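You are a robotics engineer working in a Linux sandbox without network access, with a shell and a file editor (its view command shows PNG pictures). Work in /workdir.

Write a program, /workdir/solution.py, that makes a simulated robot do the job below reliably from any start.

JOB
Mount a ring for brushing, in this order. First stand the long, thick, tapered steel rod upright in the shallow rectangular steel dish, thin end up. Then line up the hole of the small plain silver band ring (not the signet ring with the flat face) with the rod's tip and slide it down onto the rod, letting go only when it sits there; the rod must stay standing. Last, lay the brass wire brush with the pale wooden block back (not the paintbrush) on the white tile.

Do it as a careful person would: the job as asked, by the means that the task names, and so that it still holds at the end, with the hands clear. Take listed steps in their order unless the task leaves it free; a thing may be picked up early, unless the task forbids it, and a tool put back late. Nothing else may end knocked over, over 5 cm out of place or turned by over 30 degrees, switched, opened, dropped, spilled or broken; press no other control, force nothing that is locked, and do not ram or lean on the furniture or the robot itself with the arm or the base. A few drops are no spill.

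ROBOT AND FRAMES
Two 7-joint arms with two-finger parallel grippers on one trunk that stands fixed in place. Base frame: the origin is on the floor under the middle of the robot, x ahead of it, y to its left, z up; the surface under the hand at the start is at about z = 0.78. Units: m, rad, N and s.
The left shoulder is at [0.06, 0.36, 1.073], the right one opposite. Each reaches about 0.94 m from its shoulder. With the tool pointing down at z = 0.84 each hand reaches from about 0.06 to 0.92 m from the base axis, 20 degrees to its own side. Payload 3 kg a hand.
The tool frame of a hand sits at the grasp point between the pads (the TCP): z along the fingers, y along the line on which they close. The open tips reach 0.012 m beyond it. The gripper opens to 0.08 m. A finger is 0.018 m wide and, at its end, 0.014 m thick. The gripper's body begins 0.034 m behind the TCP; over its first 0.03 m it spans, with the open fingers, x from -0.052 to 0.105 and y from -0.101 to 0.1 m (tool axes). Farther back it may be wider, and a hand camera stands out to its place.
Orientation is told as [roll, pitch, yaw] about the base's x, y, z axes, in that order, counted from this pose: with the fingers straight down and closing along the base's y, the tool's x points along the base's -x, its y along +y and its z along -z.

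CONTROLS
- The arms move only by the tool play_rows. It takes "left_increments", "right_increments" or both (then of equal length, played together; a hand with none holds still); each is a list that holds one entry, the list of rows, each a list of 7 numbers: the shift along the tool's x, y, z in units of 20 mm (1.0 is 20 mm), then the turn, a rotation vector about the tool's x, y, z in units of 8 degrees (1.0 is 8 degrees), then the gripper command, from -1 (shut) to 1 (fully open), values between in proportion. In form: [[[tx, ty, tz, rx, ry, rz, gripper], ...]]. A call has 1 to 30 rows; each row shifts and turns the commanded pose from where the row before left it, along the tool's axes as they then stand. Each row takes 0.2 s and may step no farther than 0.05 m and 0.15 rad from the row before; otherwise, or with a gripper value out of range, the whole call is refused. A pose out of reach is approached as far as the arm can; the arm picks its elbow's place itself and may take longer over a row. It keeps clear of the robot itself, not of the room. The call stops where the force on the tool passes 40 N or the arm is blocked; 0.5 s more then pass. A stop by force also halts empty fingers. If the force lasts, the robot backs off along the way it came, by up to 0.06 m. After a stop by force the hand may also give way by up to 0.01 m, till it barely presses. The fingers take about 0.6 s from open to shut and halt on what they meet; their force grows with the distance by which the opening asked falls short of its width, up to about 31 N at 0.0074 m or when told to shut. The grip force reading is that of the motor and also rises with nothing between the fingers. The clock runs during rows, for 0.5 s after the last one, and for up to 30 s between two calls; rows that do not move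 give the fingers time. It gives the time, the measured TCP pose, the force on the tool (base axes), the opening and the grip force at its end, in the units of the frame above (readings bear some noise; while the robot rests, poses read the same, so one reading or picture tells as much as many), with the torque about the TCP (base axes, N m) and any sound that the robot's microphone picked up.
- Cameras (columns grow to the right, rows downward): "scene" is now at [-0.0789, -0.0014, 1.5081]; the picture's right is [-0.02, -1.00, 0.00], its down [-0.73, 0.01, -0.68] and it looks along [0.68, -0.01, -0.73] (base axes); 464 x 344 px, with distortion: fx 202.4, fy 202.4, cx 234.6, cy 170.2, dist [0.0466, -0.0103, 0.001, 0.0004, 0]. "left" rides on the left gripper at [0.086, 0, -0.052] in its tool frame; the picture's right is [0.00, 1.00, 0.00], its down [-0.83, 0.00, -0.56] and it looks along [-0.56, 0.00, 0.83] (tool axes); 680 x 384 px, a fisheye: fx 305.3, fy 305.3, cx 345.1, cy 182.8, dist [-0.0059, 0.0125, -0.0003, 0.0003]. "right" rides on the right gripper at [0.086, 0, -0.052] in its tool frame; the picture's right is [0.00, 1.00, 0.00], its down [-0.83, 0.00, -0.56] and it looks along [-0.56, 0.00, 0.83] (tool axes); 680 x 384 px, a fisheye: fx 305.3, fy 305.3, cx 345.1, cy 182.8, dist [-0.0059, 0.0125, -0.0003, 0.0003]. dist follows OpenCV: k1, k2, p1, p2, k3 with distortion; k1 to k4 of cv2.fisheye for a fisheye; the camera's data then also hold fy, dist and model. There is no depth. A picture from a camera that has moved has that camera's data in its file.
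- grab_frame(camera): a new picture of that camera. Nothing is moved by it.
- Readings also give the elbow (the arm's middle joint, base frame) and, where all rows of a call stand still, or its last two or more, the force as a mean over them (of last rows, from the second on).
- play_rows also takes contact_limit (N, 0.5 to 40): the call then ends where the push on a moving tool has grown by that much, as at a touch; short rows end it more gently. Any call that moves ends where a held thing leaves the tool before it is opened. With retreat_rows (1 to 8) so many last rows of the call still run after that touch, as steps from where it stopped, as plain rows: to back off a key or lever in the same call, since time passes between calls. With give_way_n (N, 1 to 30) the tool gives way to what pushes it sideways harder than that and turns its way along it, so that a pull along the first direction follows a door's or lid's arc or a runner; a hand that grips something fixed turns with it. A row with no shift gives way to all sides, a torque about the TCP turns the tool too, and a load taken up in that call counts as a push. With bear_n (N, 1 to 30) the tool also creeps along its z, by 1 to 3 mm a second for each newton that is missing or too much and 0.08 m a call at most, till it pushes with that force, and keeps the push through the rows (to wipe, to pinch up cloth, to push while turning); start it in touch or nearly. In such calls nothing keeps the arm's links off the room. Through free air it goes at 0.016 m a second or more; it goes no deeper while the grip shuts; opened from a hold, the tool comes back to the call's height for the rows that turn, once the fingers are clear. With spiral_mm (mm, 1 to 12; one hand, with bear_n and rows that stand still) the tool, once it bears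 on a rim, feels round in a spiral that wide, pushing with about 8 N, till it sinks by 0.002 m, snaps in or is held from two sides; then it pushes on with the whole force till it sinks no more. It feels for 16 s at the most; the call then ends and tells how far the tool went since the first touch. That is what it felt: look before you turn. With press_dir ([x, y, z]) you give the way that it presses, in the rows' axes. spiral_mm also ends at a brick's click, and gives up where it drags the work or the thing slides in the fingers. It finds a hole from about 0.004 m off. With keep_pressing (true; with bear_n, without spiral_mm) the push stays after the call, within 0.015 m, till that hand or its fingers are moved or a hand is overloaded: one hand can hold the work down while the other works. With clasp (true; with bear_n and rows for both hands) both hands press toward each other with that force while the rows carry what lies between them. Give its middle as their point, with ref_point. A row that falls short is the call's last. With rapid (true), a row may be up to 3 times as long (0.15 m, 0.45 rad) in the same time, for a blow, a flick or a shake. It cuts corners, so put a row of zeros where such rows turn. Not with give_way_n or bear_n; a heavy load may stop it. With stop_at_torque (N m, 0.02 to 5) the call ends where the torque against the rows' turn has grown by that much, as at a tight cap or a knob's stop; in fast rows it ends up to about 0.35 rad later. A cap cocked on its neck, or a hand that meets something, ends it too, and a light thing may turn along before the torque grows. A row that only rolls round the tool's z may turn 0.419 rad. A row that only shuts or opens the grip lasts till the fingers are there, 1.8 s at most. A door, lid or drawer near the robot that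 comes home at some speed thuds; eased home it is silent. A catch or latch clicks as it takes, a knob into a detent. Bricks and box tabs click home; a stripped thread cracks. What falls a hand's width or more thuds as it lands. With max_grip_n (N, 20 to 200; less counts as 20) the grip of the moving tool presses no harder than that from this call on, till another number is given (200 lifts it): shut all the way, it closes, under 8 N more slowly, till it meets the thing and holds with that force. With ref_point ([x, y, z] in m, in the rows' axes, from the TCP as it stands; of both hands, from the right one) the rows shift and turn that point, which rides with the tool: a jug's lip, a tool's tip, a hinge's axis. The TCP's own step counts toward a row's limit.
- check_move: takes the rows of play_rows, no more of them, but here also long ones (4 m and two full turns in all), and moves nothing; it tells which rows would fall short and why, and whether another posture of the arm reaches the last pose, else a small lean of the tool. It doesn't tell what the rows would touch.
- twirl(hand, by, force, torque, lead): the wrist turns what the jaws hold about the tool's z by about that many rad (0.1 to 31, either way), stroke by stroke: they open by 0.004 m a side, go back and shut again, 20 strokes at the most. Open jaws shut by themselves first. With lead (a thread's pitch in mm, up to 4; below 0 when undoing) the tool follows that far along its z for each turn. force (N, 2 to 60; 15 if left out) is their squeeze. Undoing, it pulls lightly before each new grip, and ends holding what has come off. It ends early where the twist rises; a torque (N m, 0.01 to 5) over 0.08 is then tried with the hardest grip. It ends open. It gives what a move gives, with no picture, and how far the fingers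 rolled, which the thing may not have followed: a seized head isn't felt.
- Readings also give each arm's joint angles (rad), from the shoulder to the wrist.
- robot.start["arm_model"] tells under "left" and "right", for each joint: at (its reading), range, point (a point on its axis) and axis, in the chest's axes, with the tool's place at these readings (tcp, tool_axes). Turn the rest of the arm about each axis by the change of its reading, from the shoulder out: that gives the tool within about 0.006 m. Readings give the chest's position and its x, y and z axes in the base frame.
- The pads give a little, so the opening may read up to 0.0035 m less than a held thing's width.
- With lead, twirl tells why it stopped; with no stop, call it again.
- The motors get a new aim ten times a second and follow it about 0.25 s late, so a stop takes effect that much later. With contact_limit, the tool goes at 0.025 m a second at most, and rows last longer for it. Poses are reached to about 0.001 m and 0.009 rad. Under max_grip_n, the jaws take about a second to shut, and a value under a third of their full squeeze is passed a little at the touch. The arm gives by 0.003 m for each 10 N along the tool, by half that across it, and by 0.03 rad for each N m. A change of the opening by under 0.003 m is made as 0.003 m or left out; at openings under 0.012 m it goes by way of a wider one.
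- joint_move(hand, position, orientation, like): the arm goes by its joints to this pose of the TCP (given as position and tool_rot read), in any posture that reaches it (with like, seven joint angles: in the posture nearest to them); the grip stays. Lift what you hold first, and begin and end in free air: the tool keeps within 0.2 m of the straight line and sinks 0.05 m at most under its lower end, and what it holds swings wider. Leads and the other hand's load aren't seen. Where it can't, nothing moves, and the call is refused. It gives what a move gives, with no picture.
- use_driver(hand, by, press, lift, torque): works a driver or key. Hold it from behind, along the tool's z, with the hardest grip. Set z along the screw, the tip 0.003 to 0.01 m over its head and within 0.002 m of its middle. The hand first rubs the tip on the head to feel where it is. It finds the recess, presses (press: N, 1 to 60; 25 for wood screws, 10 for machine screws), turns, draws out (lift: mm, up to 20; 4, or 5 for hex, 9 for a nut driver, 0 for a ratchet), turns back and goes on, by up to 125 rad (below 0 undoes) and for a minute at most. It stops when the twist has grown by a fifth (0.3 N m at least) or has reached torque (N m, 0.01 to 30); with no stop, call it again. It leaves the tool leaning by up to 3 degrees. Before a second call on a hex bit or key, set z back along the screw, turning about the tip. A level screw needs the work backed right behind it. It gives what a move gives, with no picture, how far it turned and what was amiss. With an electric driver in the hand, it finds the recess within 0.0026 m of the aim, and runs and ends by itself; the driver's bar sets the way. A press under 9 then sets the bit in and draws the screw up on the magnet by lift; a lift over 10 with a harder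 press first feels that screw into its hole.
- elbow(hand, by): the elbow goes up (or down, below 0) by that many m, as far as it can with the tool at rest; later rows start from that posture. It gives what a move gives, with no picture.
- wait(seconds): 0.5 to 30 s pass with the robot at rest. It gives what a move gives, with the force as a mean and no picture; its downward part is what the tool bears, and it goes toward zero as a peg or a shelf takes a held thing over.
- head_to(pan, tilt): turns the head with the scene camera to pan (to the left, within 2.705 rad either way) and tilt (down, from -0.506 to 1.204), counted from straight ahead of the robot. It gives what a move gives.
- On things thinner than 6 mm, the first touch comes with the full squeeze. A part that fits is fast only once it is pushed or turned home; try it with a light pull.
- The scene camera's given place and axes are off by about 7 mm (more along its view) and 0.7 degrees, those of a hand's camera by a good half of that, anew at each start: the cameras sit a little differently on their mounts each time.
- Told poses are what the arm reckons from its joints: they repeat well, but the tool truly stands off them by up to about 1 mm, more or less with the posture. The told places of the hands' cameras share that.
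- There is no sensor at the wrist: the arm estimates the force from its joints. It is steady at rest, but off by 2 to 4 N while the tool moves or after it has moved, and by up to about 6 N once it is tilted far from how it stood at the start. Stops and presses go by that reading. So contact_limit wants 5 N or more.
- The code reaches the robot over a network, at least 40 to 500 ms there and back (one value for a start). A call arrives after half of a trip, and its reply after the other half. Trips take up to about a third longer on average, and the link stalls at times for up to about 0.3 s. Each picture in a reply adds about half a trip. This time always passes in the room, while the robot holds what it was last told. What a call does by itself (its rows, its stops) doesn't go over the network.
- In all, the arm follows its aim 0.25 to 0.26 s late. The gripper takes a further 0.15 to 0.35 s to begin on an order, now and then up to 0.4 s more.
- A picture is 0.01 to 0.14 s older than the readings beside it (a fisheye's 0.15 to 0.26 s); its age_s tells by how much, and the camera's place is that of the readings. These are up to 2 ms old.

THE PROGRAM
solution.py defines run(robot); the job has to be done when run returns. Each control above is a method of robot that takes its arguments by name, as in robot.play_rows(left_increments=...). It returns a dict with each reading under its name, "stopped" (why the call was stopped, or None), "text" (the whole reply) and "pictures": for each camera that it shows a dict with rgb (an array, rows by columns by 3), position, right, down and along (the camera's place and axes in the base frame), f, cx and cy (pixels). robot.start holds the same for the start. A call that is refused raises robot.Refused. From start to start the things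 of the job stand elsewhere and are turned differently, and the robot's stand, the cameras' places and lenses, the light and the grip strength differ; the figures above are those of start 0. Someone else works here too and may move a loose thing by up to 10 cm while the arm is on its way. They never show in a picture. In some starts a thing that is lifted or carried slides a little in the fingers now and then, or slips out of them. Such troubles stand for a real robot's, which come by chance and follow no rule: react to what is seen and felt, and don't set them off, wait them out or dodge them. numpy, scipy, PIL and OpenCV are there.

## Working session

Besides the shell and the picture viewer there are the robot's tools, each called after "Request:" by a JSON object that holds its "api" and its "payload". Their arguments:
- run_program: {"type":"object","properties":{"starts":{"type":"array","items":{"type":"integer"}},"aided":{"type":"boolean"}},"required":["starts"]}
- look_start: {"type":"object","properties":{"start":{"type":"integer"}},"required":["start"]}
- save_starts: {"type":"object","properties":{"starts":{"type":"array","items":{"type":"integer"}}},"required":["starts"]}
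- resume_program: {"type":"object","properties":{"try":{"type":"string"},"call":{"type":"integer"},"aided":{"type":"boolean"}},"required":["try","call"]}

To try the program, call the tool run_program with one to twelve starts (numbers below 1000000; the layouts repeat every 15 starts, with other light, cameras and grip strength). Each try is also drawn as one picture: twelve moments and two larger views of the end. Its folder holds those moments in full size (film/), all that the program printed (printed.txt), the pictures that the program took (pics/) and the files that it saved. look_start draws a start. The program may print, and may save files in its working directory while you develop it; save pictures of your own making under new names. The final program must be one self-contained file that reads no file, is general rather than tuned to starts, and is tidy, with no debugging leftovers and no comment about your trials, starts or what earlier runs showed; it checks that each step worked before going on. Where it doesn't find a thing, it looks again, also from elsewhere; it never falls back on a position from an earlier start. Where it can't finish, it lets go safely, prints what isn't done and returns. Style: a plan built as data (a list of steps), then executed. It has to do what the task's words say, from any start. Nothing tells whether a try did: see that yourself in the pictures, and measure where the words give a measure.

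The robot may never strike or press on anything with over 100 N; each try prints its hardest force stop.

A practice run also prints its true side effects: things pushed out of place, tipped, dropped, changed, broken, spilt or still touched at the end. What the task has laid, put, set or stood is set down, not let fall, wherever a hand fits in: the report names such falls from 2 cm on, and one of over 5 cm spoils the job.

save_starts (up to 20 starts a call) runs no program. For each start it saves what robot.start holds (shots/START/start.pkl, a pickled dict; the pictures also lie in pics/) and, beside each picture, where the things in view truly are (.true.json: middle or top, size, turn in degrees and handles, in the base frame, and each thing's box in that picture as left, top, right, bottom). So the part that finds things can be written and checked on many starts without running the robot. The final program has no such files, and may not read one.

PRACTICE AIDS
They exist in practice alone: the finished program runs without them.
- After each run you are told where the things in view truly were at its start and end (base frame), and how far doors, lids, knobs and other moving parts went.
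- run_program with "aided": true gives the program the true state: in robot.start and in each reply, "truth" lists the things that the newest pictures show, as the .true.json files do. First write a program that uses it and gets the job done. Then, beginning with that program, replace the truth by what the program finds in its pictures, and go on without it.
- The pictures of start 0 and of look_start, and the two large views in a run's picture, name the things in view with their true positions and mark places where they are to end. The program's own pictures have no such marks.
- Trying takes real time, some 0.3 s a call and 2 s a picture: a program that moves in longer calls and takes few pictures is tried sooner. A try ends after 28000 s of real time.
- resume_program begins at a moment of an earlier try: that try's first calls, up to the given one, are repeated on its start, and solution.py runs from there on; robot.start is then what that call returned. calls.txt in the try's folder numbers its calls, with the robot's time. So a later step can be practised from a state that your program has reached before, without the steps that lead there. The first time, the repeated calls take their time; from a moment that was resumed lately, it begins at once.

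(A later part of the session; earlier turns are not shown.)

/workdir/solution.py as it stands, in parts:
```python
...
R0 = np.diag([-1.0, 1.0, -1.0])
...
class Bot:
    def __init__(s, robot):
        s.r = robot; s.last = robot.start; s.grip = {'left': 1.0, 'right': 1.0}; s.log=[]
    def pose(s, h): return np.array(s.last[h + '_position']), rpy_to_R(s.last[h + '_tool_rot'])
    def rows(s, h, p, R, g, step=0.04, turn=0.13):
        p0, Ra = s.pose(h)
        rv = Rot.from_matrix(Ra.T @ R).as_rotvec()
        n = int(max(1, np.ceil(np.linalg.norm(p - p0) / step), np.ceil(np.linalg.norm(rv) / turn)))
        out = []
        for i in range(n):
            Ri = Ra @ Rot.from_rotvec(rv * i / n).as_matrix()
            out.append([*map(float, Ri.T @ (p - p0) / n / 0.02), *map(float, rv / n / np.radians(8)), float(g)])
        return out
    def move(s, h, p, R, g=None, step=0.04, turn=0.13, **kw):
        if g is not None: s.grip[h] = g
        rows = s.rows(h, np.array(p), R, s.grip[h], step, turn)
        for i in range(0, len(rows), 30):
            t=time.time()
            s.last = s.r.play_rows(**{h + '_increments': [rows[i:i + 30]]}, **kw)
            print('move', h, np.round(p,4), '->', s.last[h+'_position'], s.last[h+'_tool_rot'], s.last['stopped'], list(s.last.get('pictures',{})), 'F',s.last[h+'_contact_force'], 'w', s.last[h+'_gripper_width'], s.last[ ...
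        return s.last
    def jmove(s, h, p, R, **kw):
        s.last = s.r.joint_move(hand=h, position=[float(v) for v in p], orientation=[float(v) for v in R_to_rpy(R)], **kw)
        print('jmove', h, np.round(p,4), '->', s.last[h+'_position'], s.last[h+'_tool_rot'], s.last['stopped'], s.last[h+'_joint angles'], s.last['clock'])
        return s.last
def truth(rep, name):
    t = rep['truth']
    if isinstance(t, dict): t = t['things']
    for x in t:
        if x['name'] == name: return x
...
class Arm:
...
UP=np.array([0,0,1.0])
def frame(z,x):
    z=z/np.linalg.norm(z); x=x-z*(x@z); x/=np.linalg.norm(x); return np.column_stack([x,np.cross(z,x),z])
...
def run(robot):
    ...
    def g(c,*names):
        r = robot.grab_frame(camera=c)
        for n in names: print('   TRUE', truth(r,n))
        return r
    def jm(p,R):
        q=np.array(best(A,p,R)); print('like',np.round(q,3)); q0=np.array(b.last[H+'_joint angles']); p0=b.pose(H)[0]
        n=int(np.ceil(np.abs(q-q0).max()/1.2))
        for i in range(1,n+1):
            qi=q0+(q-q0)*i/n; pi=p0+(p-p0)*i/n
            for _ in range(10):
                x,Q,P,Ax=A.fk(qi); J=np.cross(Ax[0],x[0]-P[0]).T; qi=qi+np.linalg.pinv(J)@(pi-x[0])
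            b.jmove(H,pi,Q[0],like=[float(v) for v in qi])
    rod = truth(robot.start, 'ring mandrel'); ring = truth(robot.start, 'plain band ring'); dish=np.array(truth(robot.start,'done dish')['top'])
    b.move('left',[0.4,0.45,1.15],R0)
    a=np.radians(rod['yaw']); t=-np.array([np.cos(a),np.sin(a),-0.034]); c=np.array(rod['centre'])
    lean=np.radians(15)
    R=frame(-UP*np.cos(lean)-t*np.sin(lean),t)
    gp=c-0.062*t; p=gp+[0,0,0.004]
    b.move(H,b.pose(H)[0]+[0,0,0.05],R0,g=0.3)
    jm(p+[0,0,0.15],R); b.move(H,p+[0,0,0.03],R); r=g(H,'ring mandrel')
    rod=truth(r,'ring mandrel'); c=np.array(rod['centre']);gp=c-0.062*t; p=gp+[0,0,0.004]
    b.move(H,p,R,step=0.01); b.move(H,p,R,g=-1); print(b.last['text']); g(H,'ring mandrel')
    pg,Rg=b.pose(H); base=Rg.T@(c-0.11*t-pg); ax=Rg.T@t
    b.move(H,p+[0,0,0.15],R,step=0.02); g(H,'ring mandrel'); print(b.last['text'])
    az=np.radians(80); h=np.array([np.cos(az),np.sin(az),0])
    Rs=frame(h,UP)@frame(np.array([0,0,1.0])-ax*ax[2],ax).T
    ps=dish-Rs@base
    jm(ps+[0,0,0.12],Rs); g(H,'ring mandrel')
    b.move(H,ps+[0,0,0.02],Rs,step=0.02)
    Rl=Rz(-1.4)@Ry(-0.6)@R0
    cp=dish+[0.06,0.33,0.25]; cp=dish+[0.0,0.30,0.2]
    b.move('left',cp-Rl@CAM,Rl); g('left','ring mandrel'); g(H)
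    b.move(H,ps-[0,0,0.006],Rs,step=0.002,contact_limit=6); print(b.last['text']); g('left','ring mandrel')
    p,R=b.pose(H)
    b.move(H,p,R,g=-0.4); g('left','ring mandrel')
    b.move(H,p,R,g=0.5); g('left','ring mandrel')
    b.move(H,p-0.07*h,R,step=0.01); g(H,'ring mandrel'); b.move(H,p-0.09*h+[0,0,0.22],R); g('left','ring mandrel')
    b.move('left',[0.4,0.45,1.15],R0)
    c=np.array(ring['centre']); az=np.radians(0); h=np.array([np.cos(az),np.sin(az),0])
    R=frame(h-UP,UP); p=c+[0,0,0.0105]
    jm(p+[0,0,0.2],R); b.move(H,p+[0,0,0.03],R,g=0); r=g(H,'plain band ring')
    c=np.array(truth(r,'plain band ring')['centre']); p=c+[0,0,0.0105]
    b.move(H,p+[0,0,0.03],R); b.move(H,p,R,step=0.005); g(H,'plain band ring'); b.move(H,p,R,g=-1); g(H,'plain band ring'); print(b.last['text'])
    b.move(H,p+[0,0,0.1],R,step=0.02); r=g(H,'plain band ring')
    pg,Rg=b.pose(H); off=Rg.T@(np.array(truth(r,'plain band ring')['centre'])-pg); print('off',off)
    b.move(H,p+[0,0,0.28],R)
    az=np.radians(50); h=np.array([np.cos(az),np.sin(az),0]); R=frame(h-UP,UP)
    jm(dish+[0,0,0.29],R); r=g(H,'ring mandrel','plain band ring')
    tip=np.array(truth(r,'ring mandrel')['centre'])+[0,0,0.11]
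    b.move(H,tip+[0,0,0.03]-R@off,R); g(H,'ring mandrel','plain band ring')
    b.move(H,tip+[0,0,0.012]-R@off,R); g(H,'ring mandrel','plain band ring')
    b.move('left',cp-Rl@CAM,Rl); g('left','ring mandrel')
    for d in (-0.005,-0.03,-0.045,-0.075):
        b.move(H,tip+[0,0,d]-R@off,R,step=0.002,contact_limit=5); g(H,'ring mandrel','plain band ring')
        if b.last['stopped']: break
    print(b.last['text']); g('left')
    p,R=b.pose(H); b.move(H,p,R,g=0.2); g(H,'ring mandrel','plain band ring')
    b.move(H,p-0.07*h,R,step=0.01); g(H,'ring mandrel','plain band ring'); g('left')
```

View /workdir/pics/m.png

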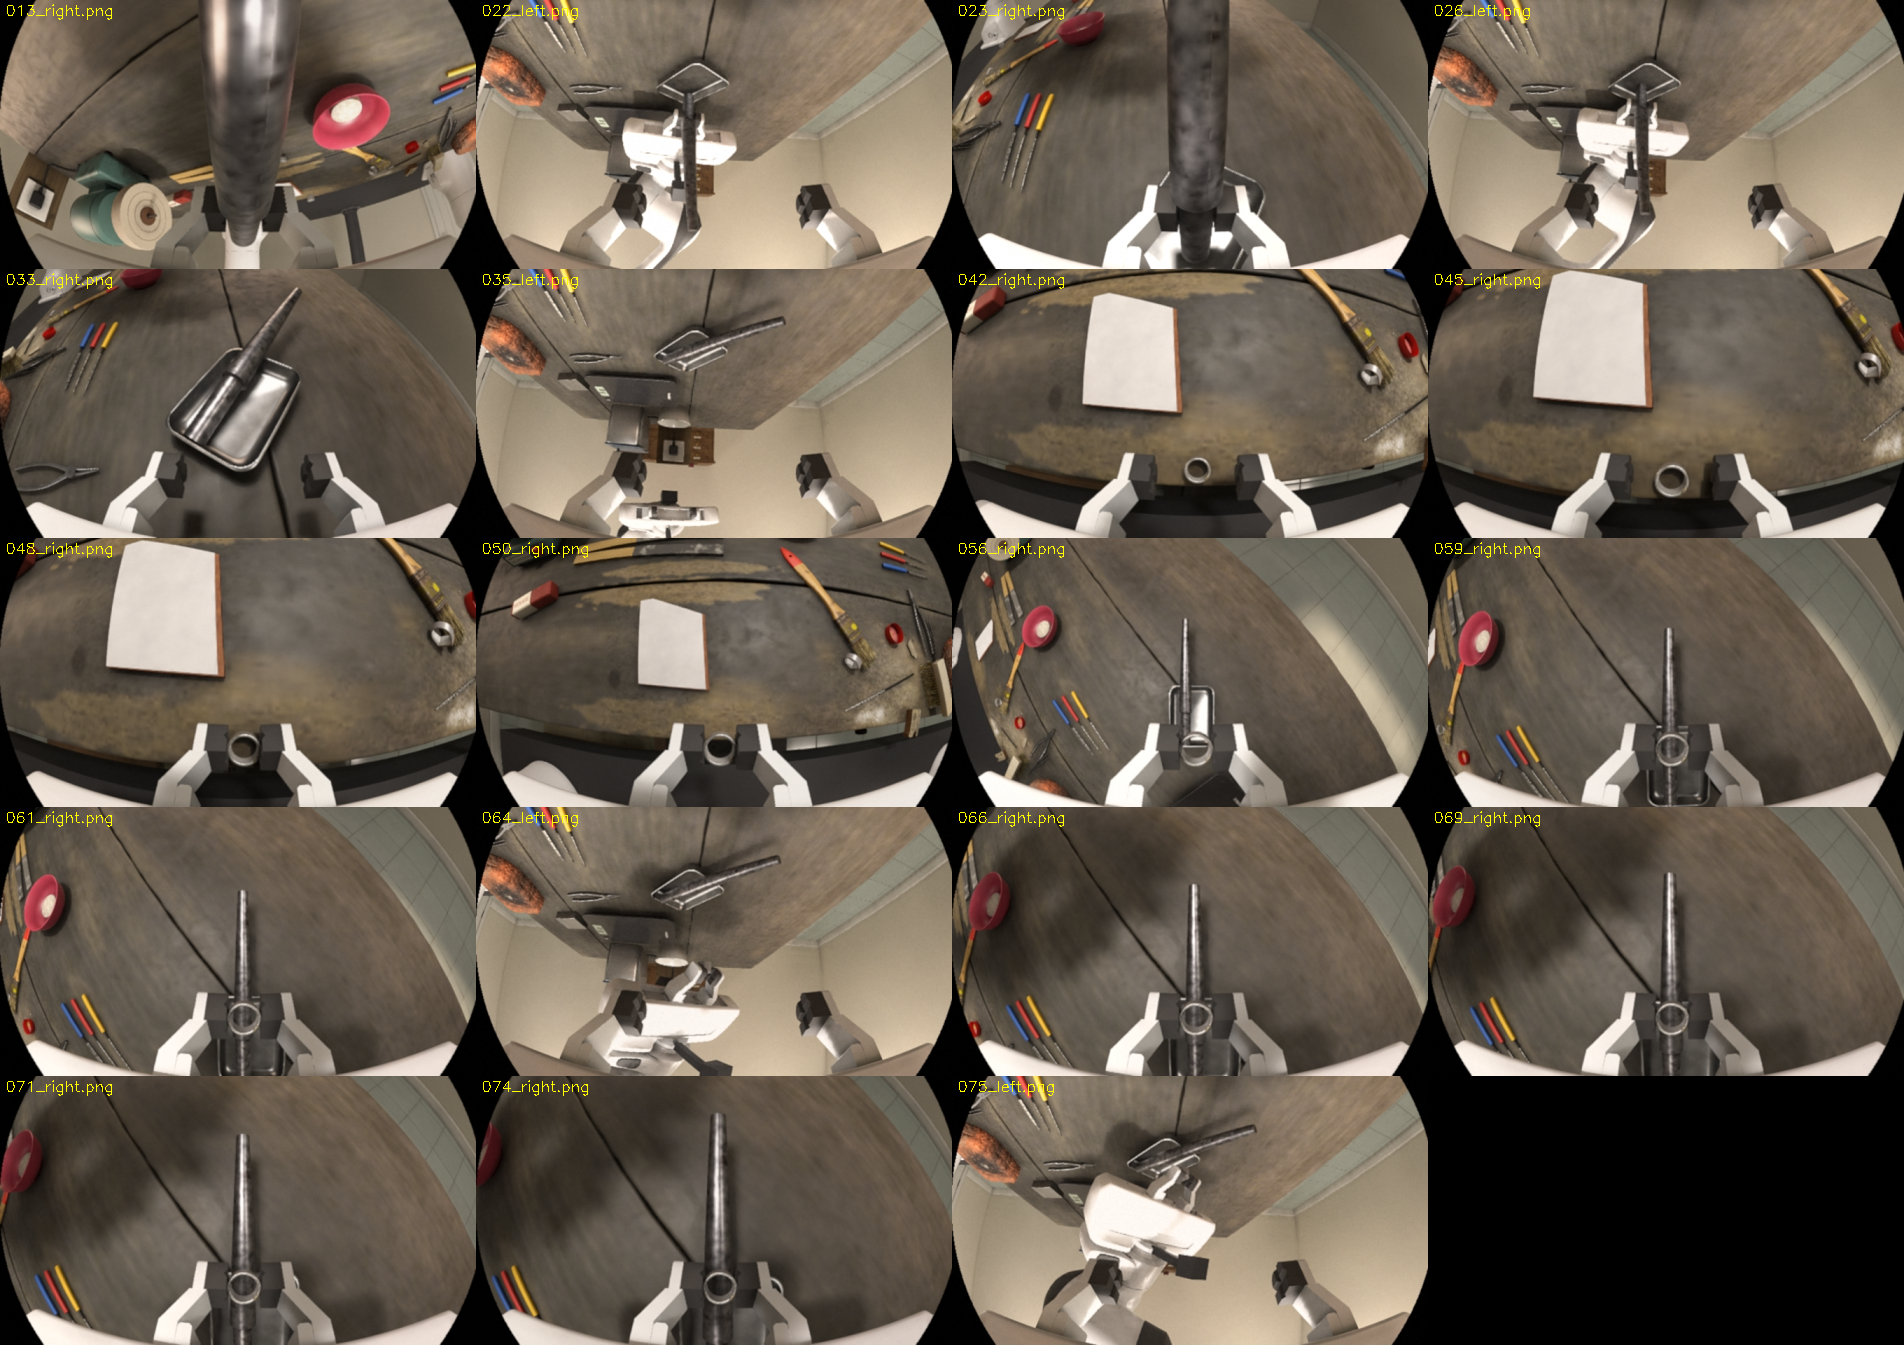

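```bash
cd /workdir; python3 - <<'E'
s=open('solution.py').read()
i=s.index("    rod = truth(robot.start")
s=s[:i]+'''
    rod = truth(robot.start, 'ring mandrel'); dish=np.array(truth(robot.start,'done dish')['top'])
    b.move('left',[0.4,0.45,1.15],R0)
    for along in (-0.062,-0.005,0.04):
        a=np.radians(rod['yaw']); t=-np.array([np.cos(a),np.sin(a),-0.034]); c=np.array(rod['centre'])
        lean=np.radians(10)
        R=frame(-UP*np.cos(lean)-t*np.sin(lean),t)
        p=c+along*t; p[2]=0.7945
        jm(p+[0,0,0.15],R); b.move(H,p+[0,0,0.03],R,g=0.3); r=g(H)
        rod=truth(r,'ring mandrel'); c=np.array(rod['centre']); p=c+along*t; p[2]=0.7945
        b.move(H,p+[0,0,0.03],R);b.move(H,p,R,step=0.01); b.move(H,p,R,g=-1)
        def rep(tag):
            r=g(H); x=truth(r,'ring mandrel'); pp,RR=b.pose(H)
            print('REP',along,tag,b.last['clock'],np.round(1000*RR.T@(np.array(x['centre'])-pp),1),'ext',round(x['foot_top_z'][1]-x['foot_top_z'][0],3),x['tilt'],b.last[H+'_gripper_width'],b.last[H+'_grip_force'],b.last[H+'_contact_force'][2])
        rep('grasp')
        b.move(H,p+[0,0,0.06],R,step=0.01); rep('lift')
        for k in range(4):
            b.last=robot.wait(seconds=3); rep('wait')
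        for k in range(2):
            b.move(H,p+[0,-0.08,0.07],R); rep('move')
            b.move(H,p+[0,0,0.07],R); rep('move')
        b.move(H,p,R,step=0.005,contact_limit=10); b.move(H,*b.pose(H),g=0.3); b.move(H,p+[0,0,0.1],R); rod=truth(g(H),'ring mandrel')
'''
open('solution.py','w').write(s)
E
```

```text
(no output)
```

Request:
{"api": "run_program", "payload": {"starts": [4,7,12], "aided": true}}

```text
start 4: the program ran to its end; ended at 127 s after 89 calls; force stops 0; side effects: none; picture: runs/008_start4/film.png
truly, at the start (base frame, m): ring mandrel middle [0.679, 0.034, 0.789], turned 152.0 degrees; done dish top [0.658, -0.37, 0.784], turned 51.0 degrees; plain band ring middle [0.213, 0.094, 0.786], turned 2.0 degrees; brass wire brush middle [0.241, -0.224, 0.798], turned -165.0 degrees; white tile top [0.295, 0.143, 0.786], turned -94.0 degrees; square needle file middle [0.489, -0.254, 0.783], turned -92.0 degrees; round needle file middle [0.467, -0.246, 0.783], turned -89.0 degrees; polishing mop middle [0.52, 0.283, 0.888], turned to -0.0 degrees (shut 0.0, open 360.0); flat needle file middle [0.445, -0.238, 0.783], turned -86.0 degrees; round-nose pliers handle middle [0.464, -0.411, 0.783], turned to 0.0 degrees (shut 0.0, open 28.0); round-nose pliers middle [0.47, -0.423, 0.784], turned 6.0 degrees; flat-nose pliers middle [0.35, -0.228, 0.784], turned 9.0 degrees; flat-nose pliers handle middle [0.35, -0.217, 0.783], turned to 0.0 degrees (shut 0.0, open 28.0); steel dish middle [0.658, -0.37, 0.789], turned 51.0 degrees; tweezers arm middle [0.296, -0.251, 0.784], turned to 0.0 degrees (shut 0.0, open 4.0); steel tweezers middle [0.304, -0.247, 0.784], turned -1.0 degrees
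truly, at the end (base frame, m): ring mandrel middle [0.681, -0.043, 0.79], turned 149.0 degrees; done dish top [0.658, -0.37, 0.784], turned 51.0 degrees; plain band ring middle [0.213, 0.094, 0.786], turned 2.0 degrees; brass wire brush middle [0.241, -0.224, 0.798], turned -165.0 degrees; white tile top [0.295, 0.143, 0.786], turned -94.0 degrees; pink plastic bowl middle [0.505, -0.015, 0.8], turned -90.0 degrees; borax cake middle [0.505, -0.015, 0.794], turned -90.0 degrees; bench polisher middle [0.52, 0.42, 0.859], turned -90.0 degrees; fine emery stick middle [0.454, 0.199, 0.783], turned -89.0 degrees; polishing mop middle [0.52, 0.283, 0.888], turned to -0.0 degrees (shut 0.0, open 360.0); square needle file middle [0.489, -0.254, 0.783], turned -92.0 degrees; coarse emery stick middle [0.428, 0.199, 0.783], turned -93.0 degrees; polisher switch middle [0.456, 0.385, 0.809], turned to 13.0 degrees (shut 13.0, open -13.0); round needle file middle [0.467, -0.246, 0.783], turned -89.0 degrees; flat needle file middle [0.445, -0.238, 0.783], turned -86.0 degrees; rouge bar middle [0.37, 0.37, 0.791], turned -75.0 degrees
truly, parts that move: polishing mop turns from 0 (shut) to 360 (open) degrees: -0 at the start, -0 to -0 on the way, -0 at the end; round-nose pliers handle turns from 0 (shut) to 28 (open) degrees: 0 at the start, 0 to 0 on the way, 0 at the end; flat-nose pliers handle turns from 0 (shut) to 28 (open) degrees: 0 at the start, 0 to 0 on the way, 0 at the end; tweezers arm turns from 0 (shut) to 4 (open) degrees: 0 at the start, 0 to 0 on the way, 0 at the end; polisher switch turns from 13 (shut) to -13 (open) degrees: 13 at the start, 13 to 13 on the way, 13 at the end; catch drawer slides from 0 (shut) to 270 (open) mm: 0 at the start, 0 to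 0 on the way, 0 at the end

start 7: the program ran to its end; ended at 135 s after 89 calls; force stops 0; side effects: none; picture: runs/008_start7/film.png
truly, at the start (base frame, m): ring mandrel middle [0.632, 0.008, 0.789], turned 117.0 degrees; done dish top [0.612, -0.192, 0.784], turned 117.0 degrees; plain band ring middle [0.39, -0.132, 0.786], turned 55.0 degrees; brass wire brush middle [0.241, -0.224, 0.798], turned -165.0 degrees; white tile top [0.295, 0.143, 0.786], turned -94.0 degrees; polishing mop middle [0.52, 0.283, 0.888], turned to -0.0 degrees (shut 0.0, open 360.0); fine emery stick middle [0.454, 0.199, 0.783], turned -89.0 degrees; coarse emery stick middle [0.428, 0.199, 0.783], turned -93.0 degrees; pink plastic bowl middle [0.505, -0.015, 0.8], turned -90.0 degrees; borax cake middle [0.505, -0.015, 0.794], turned -90.0 degrees; bench polisher middle [0.52, 0.42, 0.859], turned -90.0 degrees; polisher switch middle [0.456, 0.385, 0.809], turned to 13.0 degrees (shut 13.0, open -13.0); white tile offcut middle [0.301, 0.144, 0.783], turned -90.0 degrees; square needle file middle [0.489, -0.254, 0.783], turned -92.0 degrees; round needle file middle [0.467, -0.246, 0.783], turned -89.0 degrees; round-nose pliers handle middle [0.464, -0.411, 0.783], turned to 0.0 degrees (shut 0.0, open 28.0)
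truly, at the end (base frame, m): ring mandrel middle [0.634, 0.008, 0.79], turned 117.0 degrees; done dish top [0.612, -0.192, 0.784], turned 117.0 degrees; plain band ring middle [0.39, -0.132, 0.786], turned 55.0 degrees; brass wire brush middle [0.241, -0.224, 0.798], turned -165.0 degrees; white tile top [0.295, 0.143, 0.786], turned -94.0 degrees; pink plastic bowl middle [0.505, -0.015, 0.8], turned -90.0 degrees; borax cake middle [0.505, -0.015, 0.794], turned -90.0 degrees; steel dish middle [0.612, -0.192, 0.789], turned 117.0 degrees; square needle file middle [0.489, -0.254, 0.783], turned -92.0 degrees; round needle file middle [0.467, -0.246, 0.783], turned -89.0 degrees; flat needle file middle [0.445, -0.238, 0.783], turned -86.0 degrees; fine emery stick middle [0.454, 0.199, 0.783], turned -89.0 degrees; bench polisher middle [0.52, 0.42, 0.859], turned -90.0 degrees; coarse emery stick middle [0.428, 0.199, 0.783], turned -93.0 degrees; polishing mop middle [0.52, 0.283, 0.888], turned to -0.0 degrees (shut 0.0, open 360.0); paintbrush middle [0.357, -0.038, 0.784], turned -147.0 degrees
truly, parts that move: polishing mop turns from 0 (shut) to 360 (open) degrees: -0 at the start, -0 to -0 on the way, -0 at the end; polisher switch turns from 13 (shut) to -13 (open) degrees: 13 at the start, 13 to 13 on the way, 13 at the end; round-nose pliers handle turns from 0 (shut) to 28 (open) degrees: 0 at the start, 0 to 0 on the way, 0 at the end; flat-nose pliers handle turns from 0 (shut) to 28 (open) degrees: 0 at the start, 0 to 0 on the way, 0 at the end; catch drawer slides from 0 (shut) to 270 (open) mm: 0 at the start, 0 to 0 on the way, 0 at the end

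start 12: the program ran to its end; ended at 107 s after 88 calls; force stops 0; side effects: none; picture: runs/008_start12/film.png
truly, at the start (base frame, m): ring mandrel middle [0.619, 0.092, 0.79], turned 82.0 degrees; done dish top [0.659, -0.202, 0.784], turned 160.0 degrees; brass wire brush middle [0.241, -0.224, 0.798], turned -165.0 degrees; white tile top [0.295, 0.143, 0.786], turned -94.0 degrees; polishing mop middle [0.52, 0.283, 0.888], turned to -0.0 degrees (shut 0.0, open 360.0); steel dish middle [0.659, -0.202, 0.789], turned 160.0 degrees; square needle file middle [0.489, -0.254, 0.783], turned -92.0 degrees; round needle file middle [0.467, -0.246, 0.783], turned -89.0 degrees; fine emery stick middle [0.454, 0.199, 0.783], turned -89.0 degrees; flat needle file middle [0.445, -0.238, 0.783], turned -86.0 degrees; bench polisher middle [0.52, 0.42, 0.859], turned -90.0 degrees; coarse emery stick middle [0.428, 0.199, 0.783], turned -93.0 degrees; round-nose pliers handle middle [0.464, -0.411, 0.783], turned to 0.0 degrees (shut 0.0, open 28.0); round-nose pliers middle [0.47, -0.423, 0.784], turned 6.0 degrees; polisher switch middle [0.456, 0.385, 0.809], turned to 13.0 degrees (shut 13.0, open -13.0); pink plastic bowl middle [0.505, -0.015, 0.8], turned -90.0 degrees
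truly, at the end (base frame, m): ring mandrel middle [0.619, 0.09, 0.79], turned 82.0 degrees; done dish top [0.659, -0.202, 0.784], turned 160.0 degrees; plain band ring middle [0.225, 0.154, 0.786], turned -26.0 degrees; brass wire brush middle [0.241, -0.224, 0.798], turned -165.0 degrees; white tile top [0.295, 0.143, 0.786], turned -94.0 degrees; pink plastic bowl middle [0.505, -0.015, 0.8], turned -90.0 degrees; borax cake middle [0.505, -0.015, 0.794], turned -90.0 degrees; fine emery stick middle [0.454, 0.199, 0.783], turned -89.0 degrees; polishing mop middle [0.52, 0.283, 0.888], turned to -0.0 degrees (shut 0.0, open 360.0); coarse emery stick middle [0.428, 0.199, 0.783], turned -93.0 degrees; steel dish middle [0.659, -0.202, 0.789], turned 160.0 degrees; paintbrush middle [0.357, -0.038, 0.784], turned -147.0 degrees; square needle file middle [0.489, -0.254, 0.783], turned -92.0 degrees; bench polisher middle [0.52, 0.42, 0.859], turned -90.0 degrees; round needle file middle [0.467, -0.246, 0.783], turned -89.0 degrees; flat needle file middle [0.445, -0.238, 0.783], turned -86.0 degrees
truly, parts that move: polishing mop turns from 0 (shut) to 360 (open) degrees: -0 at the start, -0 to -0 on the way, -0 at the end; round-nose pliers handle turns from 0 (shut) to 28 (open) degrees: 0 at the start, 0 to 0 on the way, 0 at the end; polisher switch turns from 13 (shut) to -13 (open) degrees: 13 at the start, 13 to 13 on the way, 13 at the end; catch drawer slides from 0 (shut) to 270 (open) mm: 0 at the start, 0 to 0 on the way, 0 at the end
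```

```bash
cd /workdir; for s in 4 7 12; do echo == $s; grep REP runs/008_start$s/log.txt | cut -c5-; done
```

```text
== 4
-0.062 grasp 14.1 [61.2  0.5 -5.8] ext 0.035 9 0.0174 37.3 -0.2
-0.062 lift 16.4 [61.8 -0.  -5.7] ext 0.034 10 0.0174 36.5 -4.6
-0.062 wait 20.4 [61.6  0.2 -5.7] ext 0.034 9 0.0174 36.7 -4.7
-0.062 wait 24.6 [61.6  0.2 -5.7] ext 0.034 9 0.0174 36.7 -4.7
-0.062 wait 28.6 [61.6  0.2 -5.7] ext 0.034 10 0.0174 36.2 -4.7
-0.062 wait 32.6 [61.6  0.2 -5.7] ext 0.035 10 0.0174 36.8 -4.6
-0.062 move 34.3 [61.6  0.2 -5. ] ext 0.033 9 0.0174 37.3 -4.5
-0.062 move 35.9 [61.7  0.4  0.9] ext 0.054 12 0.0174 36.6 -4.3
-0.062 move 38.1 [61.6 -0.5  0.2] ext 0.054 12 0.0174 37.5 -4.5
-0.062 move 40.3 [61.4 -0.2  0.3] ext 0.054 12 0.0174 37.1 -3.8
-0.005 grasp 55.1 [5.9 0.2 4.4] ext 0.035 9 0.0198 36.6 3.0
-0.005 lift 57.5 [ 5.2 -0.2  4.5] ext 0.036 10 0.0198 36.4 -5.0
-0.005 wait 61.6 [ 5.2 -0.2  5. ] ext 0.036 10 0.0198 37.2 -4.9
-0.005 wait 65.6 [ 5.2 -0.1  5. ] ext 0.036 10 0.0198 36.8 -4.9
-0.005 wait 69.7 [ 5.2 -0.1  5. ] ext 0.036 10 0.0198 36.7 -4.9
-0.005 wait 73.7 [ 5.2 -0.1  5. ] ext 0.036 10 0.0198 36.9 -4.9
-0.005 move 75.4 [ 5.8 -0.4  4.5] ext 0.035 9 0.0198 36.7 -3.9
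-0.005 move 77.2 [5.4 0.3 3.8] ext 0.035 10 0.0198 37.3 -4.2
-0.005 move 78.9 [6.7 0.5 5.2] ext 0.035 10 0.0198 36.4 -4.2
-0.005 move 80.5 [ 5.  -0.   4.9] ext 0.034 10 0.0198 36.9 -4.3
0.04 grasp 94.8 [-38.7  -0.2  12. ] ext 0.035 9 0.0164 36.6 1.1
0.04 lift 97.2 [-32.9   0.1  26.7] ext 0.119 27 0.0164 37.7 -2.3
0.04 wait 101.2 [-33.    0.1  26.3] ext 0.118 27 0.0164 37.3 -1.6
0.04 wait 105.3 [-33.    0.1  26.3] ext 0.118 27 0.0164 36.8 -1.9
0.04 wait 109.3 [-33.    0.1  26.2] ext 0.118 27 0.0164 36.8 -2.0
0.04 wait 113.4 [-33.    0.1  26.2] ext 0.118 27 0.0164 37.5 -2.1
0.04 move 115.1 [-24.1 -19.1  80.8] ext 0.033 6 0.0 28.9 0.0
0.04 move 116.5 [11.5 49.7 73. ] ext 0.033 6 0.0 28.8 -0.5
0.04 move 118.0 [-22.8 -19.6  80.2] ext 0.033 6 0.0 29.0 0.7
0.04 move 119.4 [10.4 50.  74. ] ext 0.033 6 0.0 28.4 0.1
== 7
-0.062 grasp 13.2 [61.2 -0.4 -5.3] ext 0.035 10 0.0173 43.2 -0.7
-0.062 lift 15.7 [61.  -0.6 -5. ] ext 0.037 10 0.0173 42.5 -7.5
-0.062 wait 20.1 [61.1 -0.5 -5.4] ext 0.037 10 0.0173 42.9 -7.3
-0.062 wait 24.4 [61.1 -0.5 -5.4] ext 0.037 10 0.0173 43.7 -7.2
-0.062 wait 28.7 [61.2 -0.5 -4.4] ext 0.037 10 0.0173 42.9 -7.2
-0.062 wait 33.0 [61.2 -0.5 -4.4] ext 0.038 10 0.0173 42.8 -7.2
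-0.062 move 35.0 [61.1 -0.5 -5.7] ext 0.037 10 0.0173 42.8 -6.1
-0.062 move 37.0 [61.5  0.1 -4.7] ext 0.037 10 0.0173 42.9 -3.6
-0.062 move 38.9 [61.3 -0.5 -4.7] ext 0.037 10 0.0173 42.9 -5.5
-0.062 move 40.7 [60.9  0.  -5.1] ext 0.037 10 0.0173 43.1 -4.8
-0.005 grasp 55.6 [5.8 0.  3.2] ext 0.035 10 0.0197 43.1 -2.4
-0.005 lift 58.5 [ 6.2 -0.1  3.2] ext 0.034 10 0.0197 42.9 -6.5
-0.005 wait 62.8 [6.4 0.  3.3] ext 0.034 10 0.0197 43.3 -6.7
-0.005 wait 67.2 [6.4 0.  3.3] ext 0.034 10 0.0197 42.4 -6.4
-0.005 wait 71.5 [6.4 0.  3.3] ext 0.034 10 0.0197 42.9 -6.6
-0.005 wait 75.8 [6.4 0.  3.3] ext 0.034 10 0.0197 43.3 -6.6
-0.005 move 77.8 [ 7.  -0.2  3.8] ext 0.035 10 0.0197 43.0 -4.3
-0.005 move 79.8 [5.5 0.1 3.4] ext 0.034 10 0.0197 43.2 -5.2
-0.005 move 81.5 [ 6.6 -0.7  3.3] ext 0.034 10 0.0197 43.1 -5.9
-0.005 move 83.6 [ 6.7 -0.7  4.4] ext 0.033 9 0.0197 42.9 -5.8
0.04 grasp 99.2 [-38.4  -0.1  11.8] ext 0.035 9 0.0163 43.5 0.7
0.04 lift 101.8 [-34.3   0.1  25.5] ext 0.117 26 0.0163 42.9 -5.2
0.04 wait 106.2 [-33.8   0.2  25.7] ext 0.117 26 0.0163 42.9 -4.8
0.04 wait 110.5 [-33.8   0.1  25.7] ext 0.117 26 0.0163 42.9 -4.7
0.04 wait 115.0 [-33.8   0.1  25.7] ext 0.117 26 0.0163 43.3 -4.8
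0.04 wait 119.3 [-33.8   0.1  25.7] ext 0.117 26 0.0163 43.2 -4.7
0.04 move 121.3 [-31.7  -0.1  29. ] ext 0.133 31 0.0163 42.9 -3.3
0.04 move 123.1 [-32.    0.7  27.2] ext 0.131 31 0.0167 43.1 -2.8
0.04 move 124.9 [-30.7   0.3  27.9] ext 0.133 31 0.0163 43.0 -4.7
0.04 move 126.6 [-31.1  -0.1  26.6] ext 0.133 31 0.0167 43.4 -4.6
== 12
-0.062 grasp 9.7 [62.4  0.3 -5.4] ext 0.031 2 0.0175 31.0 2.6
-0.062 lift 11.6 [62.2 -0.1  7.5] ext 0.077 14 0.0175 31.3 -2.2
-0.062 wait 15.3 [62.3  0.1 12.7] ext 0.094 19 0.0175 30.7 -2.4
-0.062 wait 19.0 [62.3  0.1 12.6] ext 0.094 20 0.0175 31.3 -2.3
-0.062 wait 22.8 [62.3  0.1 12.6] ext 0.094 20 0.0175 31.1 -2.5
-0.062 wait 26.5 [62.3  0.1 12.6] ext 0.094 20 0.0175 31.1 -2.4
-0.062 move 27.9 [62.5 -0.2 13. ] ext 0.094 19 0.0175 31.0 -3.8
-0.062 move 29.2 [62.6  0.5 13.6] ext 0.094 19 0.0175 31.1 -1.9
-0.062 move 30.5 [62.4 -0.2 13.6] ext 0.093 19 0.0175 31.0 -2.8
-0.062 move 31.7 [61.4 -0.5 13.2] ext 0.095 20 0.0175 31.1 -2.4
-0.005 grasp 44.1 [ 5.6 -0.3  3.1] ext 0.035 9 0.0198 30.8 0.8
-0.005 lift 46.2 [ 6.2 -0.8  4.1] ext 0.033 9 0.0198 30.9 -2.9
-0.005 wait 49.9 [ 6.2 -0.7  3.9] ext 0.033 9 0.0198 30.6 -2.5
-0.005 wait 53.6 [ 6.2 -0.7  3.9] ext 0.033 9 0.0198 31.0 -2.3
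-0.005 wait 57.3 [ 6.2 -0.7  3.9] ext 0.033 9 0.0198 31.0 -2.2
-0.005 wait 61.0 [ 6.2 -0.7  3.9] ext 0.033 9 0.0198 31.1 -2.3
-0.005 move 62.3 [ 5.5 -0.6  3. ] ext 0.033 9 0.0198 30.8 -2.3
-0.005 move 63.8 [ 6.2 -0.6  4. ] ext 0.033 9 0.0198 31.0 -3.6
-0.005 move 64.9 [ 5.6 -0.2  3.2] ext 0.032 9 0.0198 31.0 -3.5
-0.005 move 66.2 [ 5.2 -0.4  4. ] ext 0.033 9 0.0198 31.0 -3.6
0.04 grasp 78.6 [-38.3  -0.8  11.6] ext 0.035 9 0.0164 31.3 1.5
0.04 lift 80.7 [-32.8  -0.5  25.1] ext 0.117 26 0.0164 30.9 -2.4
0.04 wait 84.4 [-32.7  -0.4  25.1] ext 0.117 26 0.0164 30.5 -2.5
0.04 wait 88.1 [-32.7  -0.4  25.1] ext 0.117 26 0.0164 30.9 -2.1
0.04 wait 91.8 [-32.6  -0.4  25.2] ext 0.117 26 0.0164 30.9 -2.2
0.04 wait 95.5 [-32.6  -0.4  25.2] ext 0.117 26 0.0164 31.1 -2.2
0.04 move 96.8 [-31.7   0.   28.1] ext 0.134 31 0.0165 31.3 -0.9
0.04 move 98.0 [-30.9  -0.5  28.3] ext 0.131 30 0.0164 30.8 0.5
0.04 move 99.1 [-31.4   0.3  28.8] ext 0.133 31 0.0164 30.9 -1.4
0.04 move 100.4 [-30.4   0.1  27.2] ext 0.134 31 0.0166 30.7 -0.9
```

```bash
cd /workdir; python3 - <<'E'
s=open('solution.py').read()
i=s.index("    rod = truth(robot.start")
s=s[:i]
s=s.replace("p0, Ra = s.pose(h)\n","p0, Ra = s.aim[h]; s.aim[h]=(p,R)\n").replace("s.log=[]","s.aim={h:s.pose(h) for h in s.grip}")
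s=s.replace("        return s.last\n    def jmove","        if s.last['stopped']: s.aim[h]=s.pose(h)\n        print('   err',np.round(1000*(s.pose(h)[0]-p),1))\n        return s.last\n    def jmove").replace("        print('jmove'","        s.aim[h]=(np.array(p),R)\n        print('jmove'")
s+='''
    rod = truth(robot.start, 'ring mandrel'); ring = truth(robot.start, 'plain band ring'); dish=np.array(truth(robot.start,'done dish')['top'])
    b.move('left',[0.4,0.45,1.15],R0)
    a=np.radians(rod['yaw']); t=-np.array([np.cos(a),np.sin(a),-0.034]); c=np.array(rod['centre'])
    lean=np.radians(12)
    R=frame(-UP*np.cos(lean)-t*np.sin(lean),t)
    p=c-0.004*t; p[2]=0.7945
    b.move(H,b.pose(H)[0]+[0,0,0.05],R0,g=0.3)
    jm(p+[0,0,0.15],R); b.move(H,p+[0,0,0.03],R); r=g(H,'ring mandrel')
    b.move(H,p,R,step=0.01); b.move(H,p,R,g=-1); g(H,'ring mandrel')
    pg,Rg=b.pose(H); base=Rg.T@(c-0.11*t-pg); ax=Rg.T@t
    b.move(H,p+[0,0,0.15],R,step=0.02); g(H,'ring mandrel')
    az=np.radians(80); h=np.array([np.cos(az),np.sin(az),0])
    Rs=frame(h,UP)@frame(np.array([0,0,1.0])-ax*ax[2],ax).T
    ps=dish-Rs@base
    jm(ps+[0,0,0.08],Rs); g(H,'ring mandrel')
    b.move(H,ps+[0,0,0.01],Rs,step=0.02); g(H,'ring mandrel')
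    b.move(H,ps-[0,0,0.006],Rs,step=0.002,contact_limit=6); g(H,'ring mandrel')
    p,R=b.aim[H]
    b.move(H,p,R,g=-0.3); g(H,'ring mandrel')
    b.move(H,p,R,g=0.8); g(H,'ring mandrel')
    b.move(H,p-0.07*h,R,step=0.01); g(H,'ring mandrel'); b.move(H,p-0.1*h+[0,0,0.22],R); g(H,'ring mandrel')
    c=np.array(ring['centre']); az=np.radians(60); h=np.array([np.cos(az),np.sin(az),0])
    R=frame(h-UP,UP); p=c+[0,0,0.0105]
    jm(p+[0,0,0.28],R); b.move(H,p+[0,0,0.03],R,g=0); r=g(H,'plain band ring')
    c=np.array(truth(r,'plain band ring')['centre']); p=c+[0,0,0.0105]
    b.move(H,p+[0,0,0.03],R); b.move(H,p,R,step=0.005); g(H,'plain band ring'); b.move(H,p,R,g=-1); g(H,'plain band ring')
    pg,Rg=b.pose(H); off=Rg.T@(c-pg); print('off',off)
    b.move(H,p+[0,0,0.1],R,step=0.02); r=g(H,'plain band ring')
    b.move(H,p+[0,0,0.28],R)
    b.move(H,dish+[0,0,0.29],R); r=g(H,'ring mandrel','plain band ring')
    tip=np.array(truth(r,'ring mandrel')['centre'])+[0,0,0.11]
    side=np.cross(UP,h)
    for d in (-0.03*h+0.02*side,-0.03*h-0.02*side,-0.04*h-0.02*UP,-0.02*h,0.01*UP,0.001*h,0.002*h,0.003*h,0.003*h+0.001*side,0.003*h+0.002*side,0.002*side,0*h,0*h):
        b.move(H,tip+[0,0,0.012]+d-R@off,R); g(H)
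    for d in (0.008,0.003,-0.005,-0.02,-0.06):
        b.move(H,tip+[0,0,d]-R@off,R,step=0.002,contact_limit=5); g(H,'ring mandrel','plain band ring')
        if b.last['stopped']: break
    p,R=b.aim[H]; b.move(H,p,R,g=0.2); g(H,'ring mandrel','plain band ring')
    b.move(H,p-0.05*h,R,step=0.01); g(H,'ring mandrel','plain band ring'); g('scene')
'''
open('solution.py','w').write(s)
E
```

```text
(no output)
```

Request:
{"api": "run_program", "payload": {"starts": [7], "aided": true}}

```text
start 7: the program ran to its end; ended at 98 s after 80 calls; force stops 0; side effects: none; picture: runs/009_start7/film.png
truly, at the start (base frame, m): ring mandrel middle [0.632, 0.008, 0.789], turned 117.0 degrees; done dish top [0.612, -0.192, 0.784], turned 117.0 degrees; plain band ring middle [0.39, -0.132, 0.786], turned 55.0 degrees; brass wire brush middle [0.241, -0.224, 0.798], turned -165.0 degrees; white tile top [0.295, 0.143, 0.786], turned -94.0 degrees; polishing mop middle [0.52, 0.283, 0.888], turned to -0.0 degrees (shut 0.0, open 360.0); fine emery stick middle [0.454, 0.199, 0.783], turned -89.0 degrees; coarse emery stick middle [0.428, 0.199, 0.783], turned -93.0 degrees; pink plastic bowl middle [0.505, -0.015, 0.8], turned -90.0 degrees; borax cake middle [0.505, -0.015, 0.794], turned -90.0 degrees; bench polisher middle [0.52, 0.42, 0.859], turned -90.0 degrees; polisher switch middle [0.456, 0.385, 0.809], turned to 13.0 degrees (shut 13.0, open -13.0); white tile offcut middle [0.301, 0.144, 0.783], turned -90.0 degrees; square needle file middle [0.489, -0.254, 0.783], turned -92.0 degrees; round needle file middle [0.467, -0.246, 0.783], turned -89.0 degrees; round-nose pliers handle middle [0.464, -0.411, 0.783], turned to 0.0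 degrees (shut 0.0, open 28.0)
truly, at the end (base frame, m): ring mandrel middle [0.636, 0.01, 0.79], turned 115.0 degrees; done dish top [0.612, -0.192, 0.784], turned 117.0 degrees; plain band ring middle [0.705, -0.011, 0.788], turned 96.0 degrees; brass wire brush middle [0.241, -0.224, 0.798], turned -165.0 degrees; white tile top [0.295, 0.143, 0.786], turned -94.0 degrees; pink plastic bowl middle [0.505, -0.015, 0.8], turned -90.0 degrees; borax cake middle [0.505, -0.015, 0.794], turned -90.0 degrees; steel dish middle [0.612, -0.192, 0.789], turned 117.0 degrees; square needle file middle [0.489, -0.254, 0.783], turned -92.0 degrees; round needle file middle [0.467, -0.246, 0.783], turned -89.0 degrees; flat needle file middle [0.445, -0.238, 0.783], turned -86.0 degrees; fine emery stick middle [0.454, 0.199, 0.783], turned -89.0 degrees; paintbrush middle [0.357, -0.038, 0.784], turned -147.0 degrees; coarse emery stick middle [0.428, 0.199, 0.783], turned -93.0 degrees; catch drawer middle [0.371, -0.124, 0.698], slid to 0.0 (shut 0.0, open 0.27); bench polisher middle [0.52, 0.42, 0.859], turned -90.0 degrees
truly, parts that move: polishing mop turns from 0 (shut) to 360 (open) degrees: -0 at the start, -0 to -0 on the way, -0 at the end; polisher switch turns from 13 (shut) to -13 (open) degrees: 13 at the start, 13 to 13 on the way, 13 at the end; round-nose pliers handle turns from 0 (shut) to 28 (open) degrees: 0 at the start, 0 to 0 on the way, 0 at the end; flat-nose pliers handle turns from 0 (shut) to 28 (open) degrees: 0 at the start, 0 to 0 on the way, 0 at the end; catch drawer slides from 0 (shut) to 270 (open) mm: 0 at the start, 0 to 0 on the way, 0 at the end
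```

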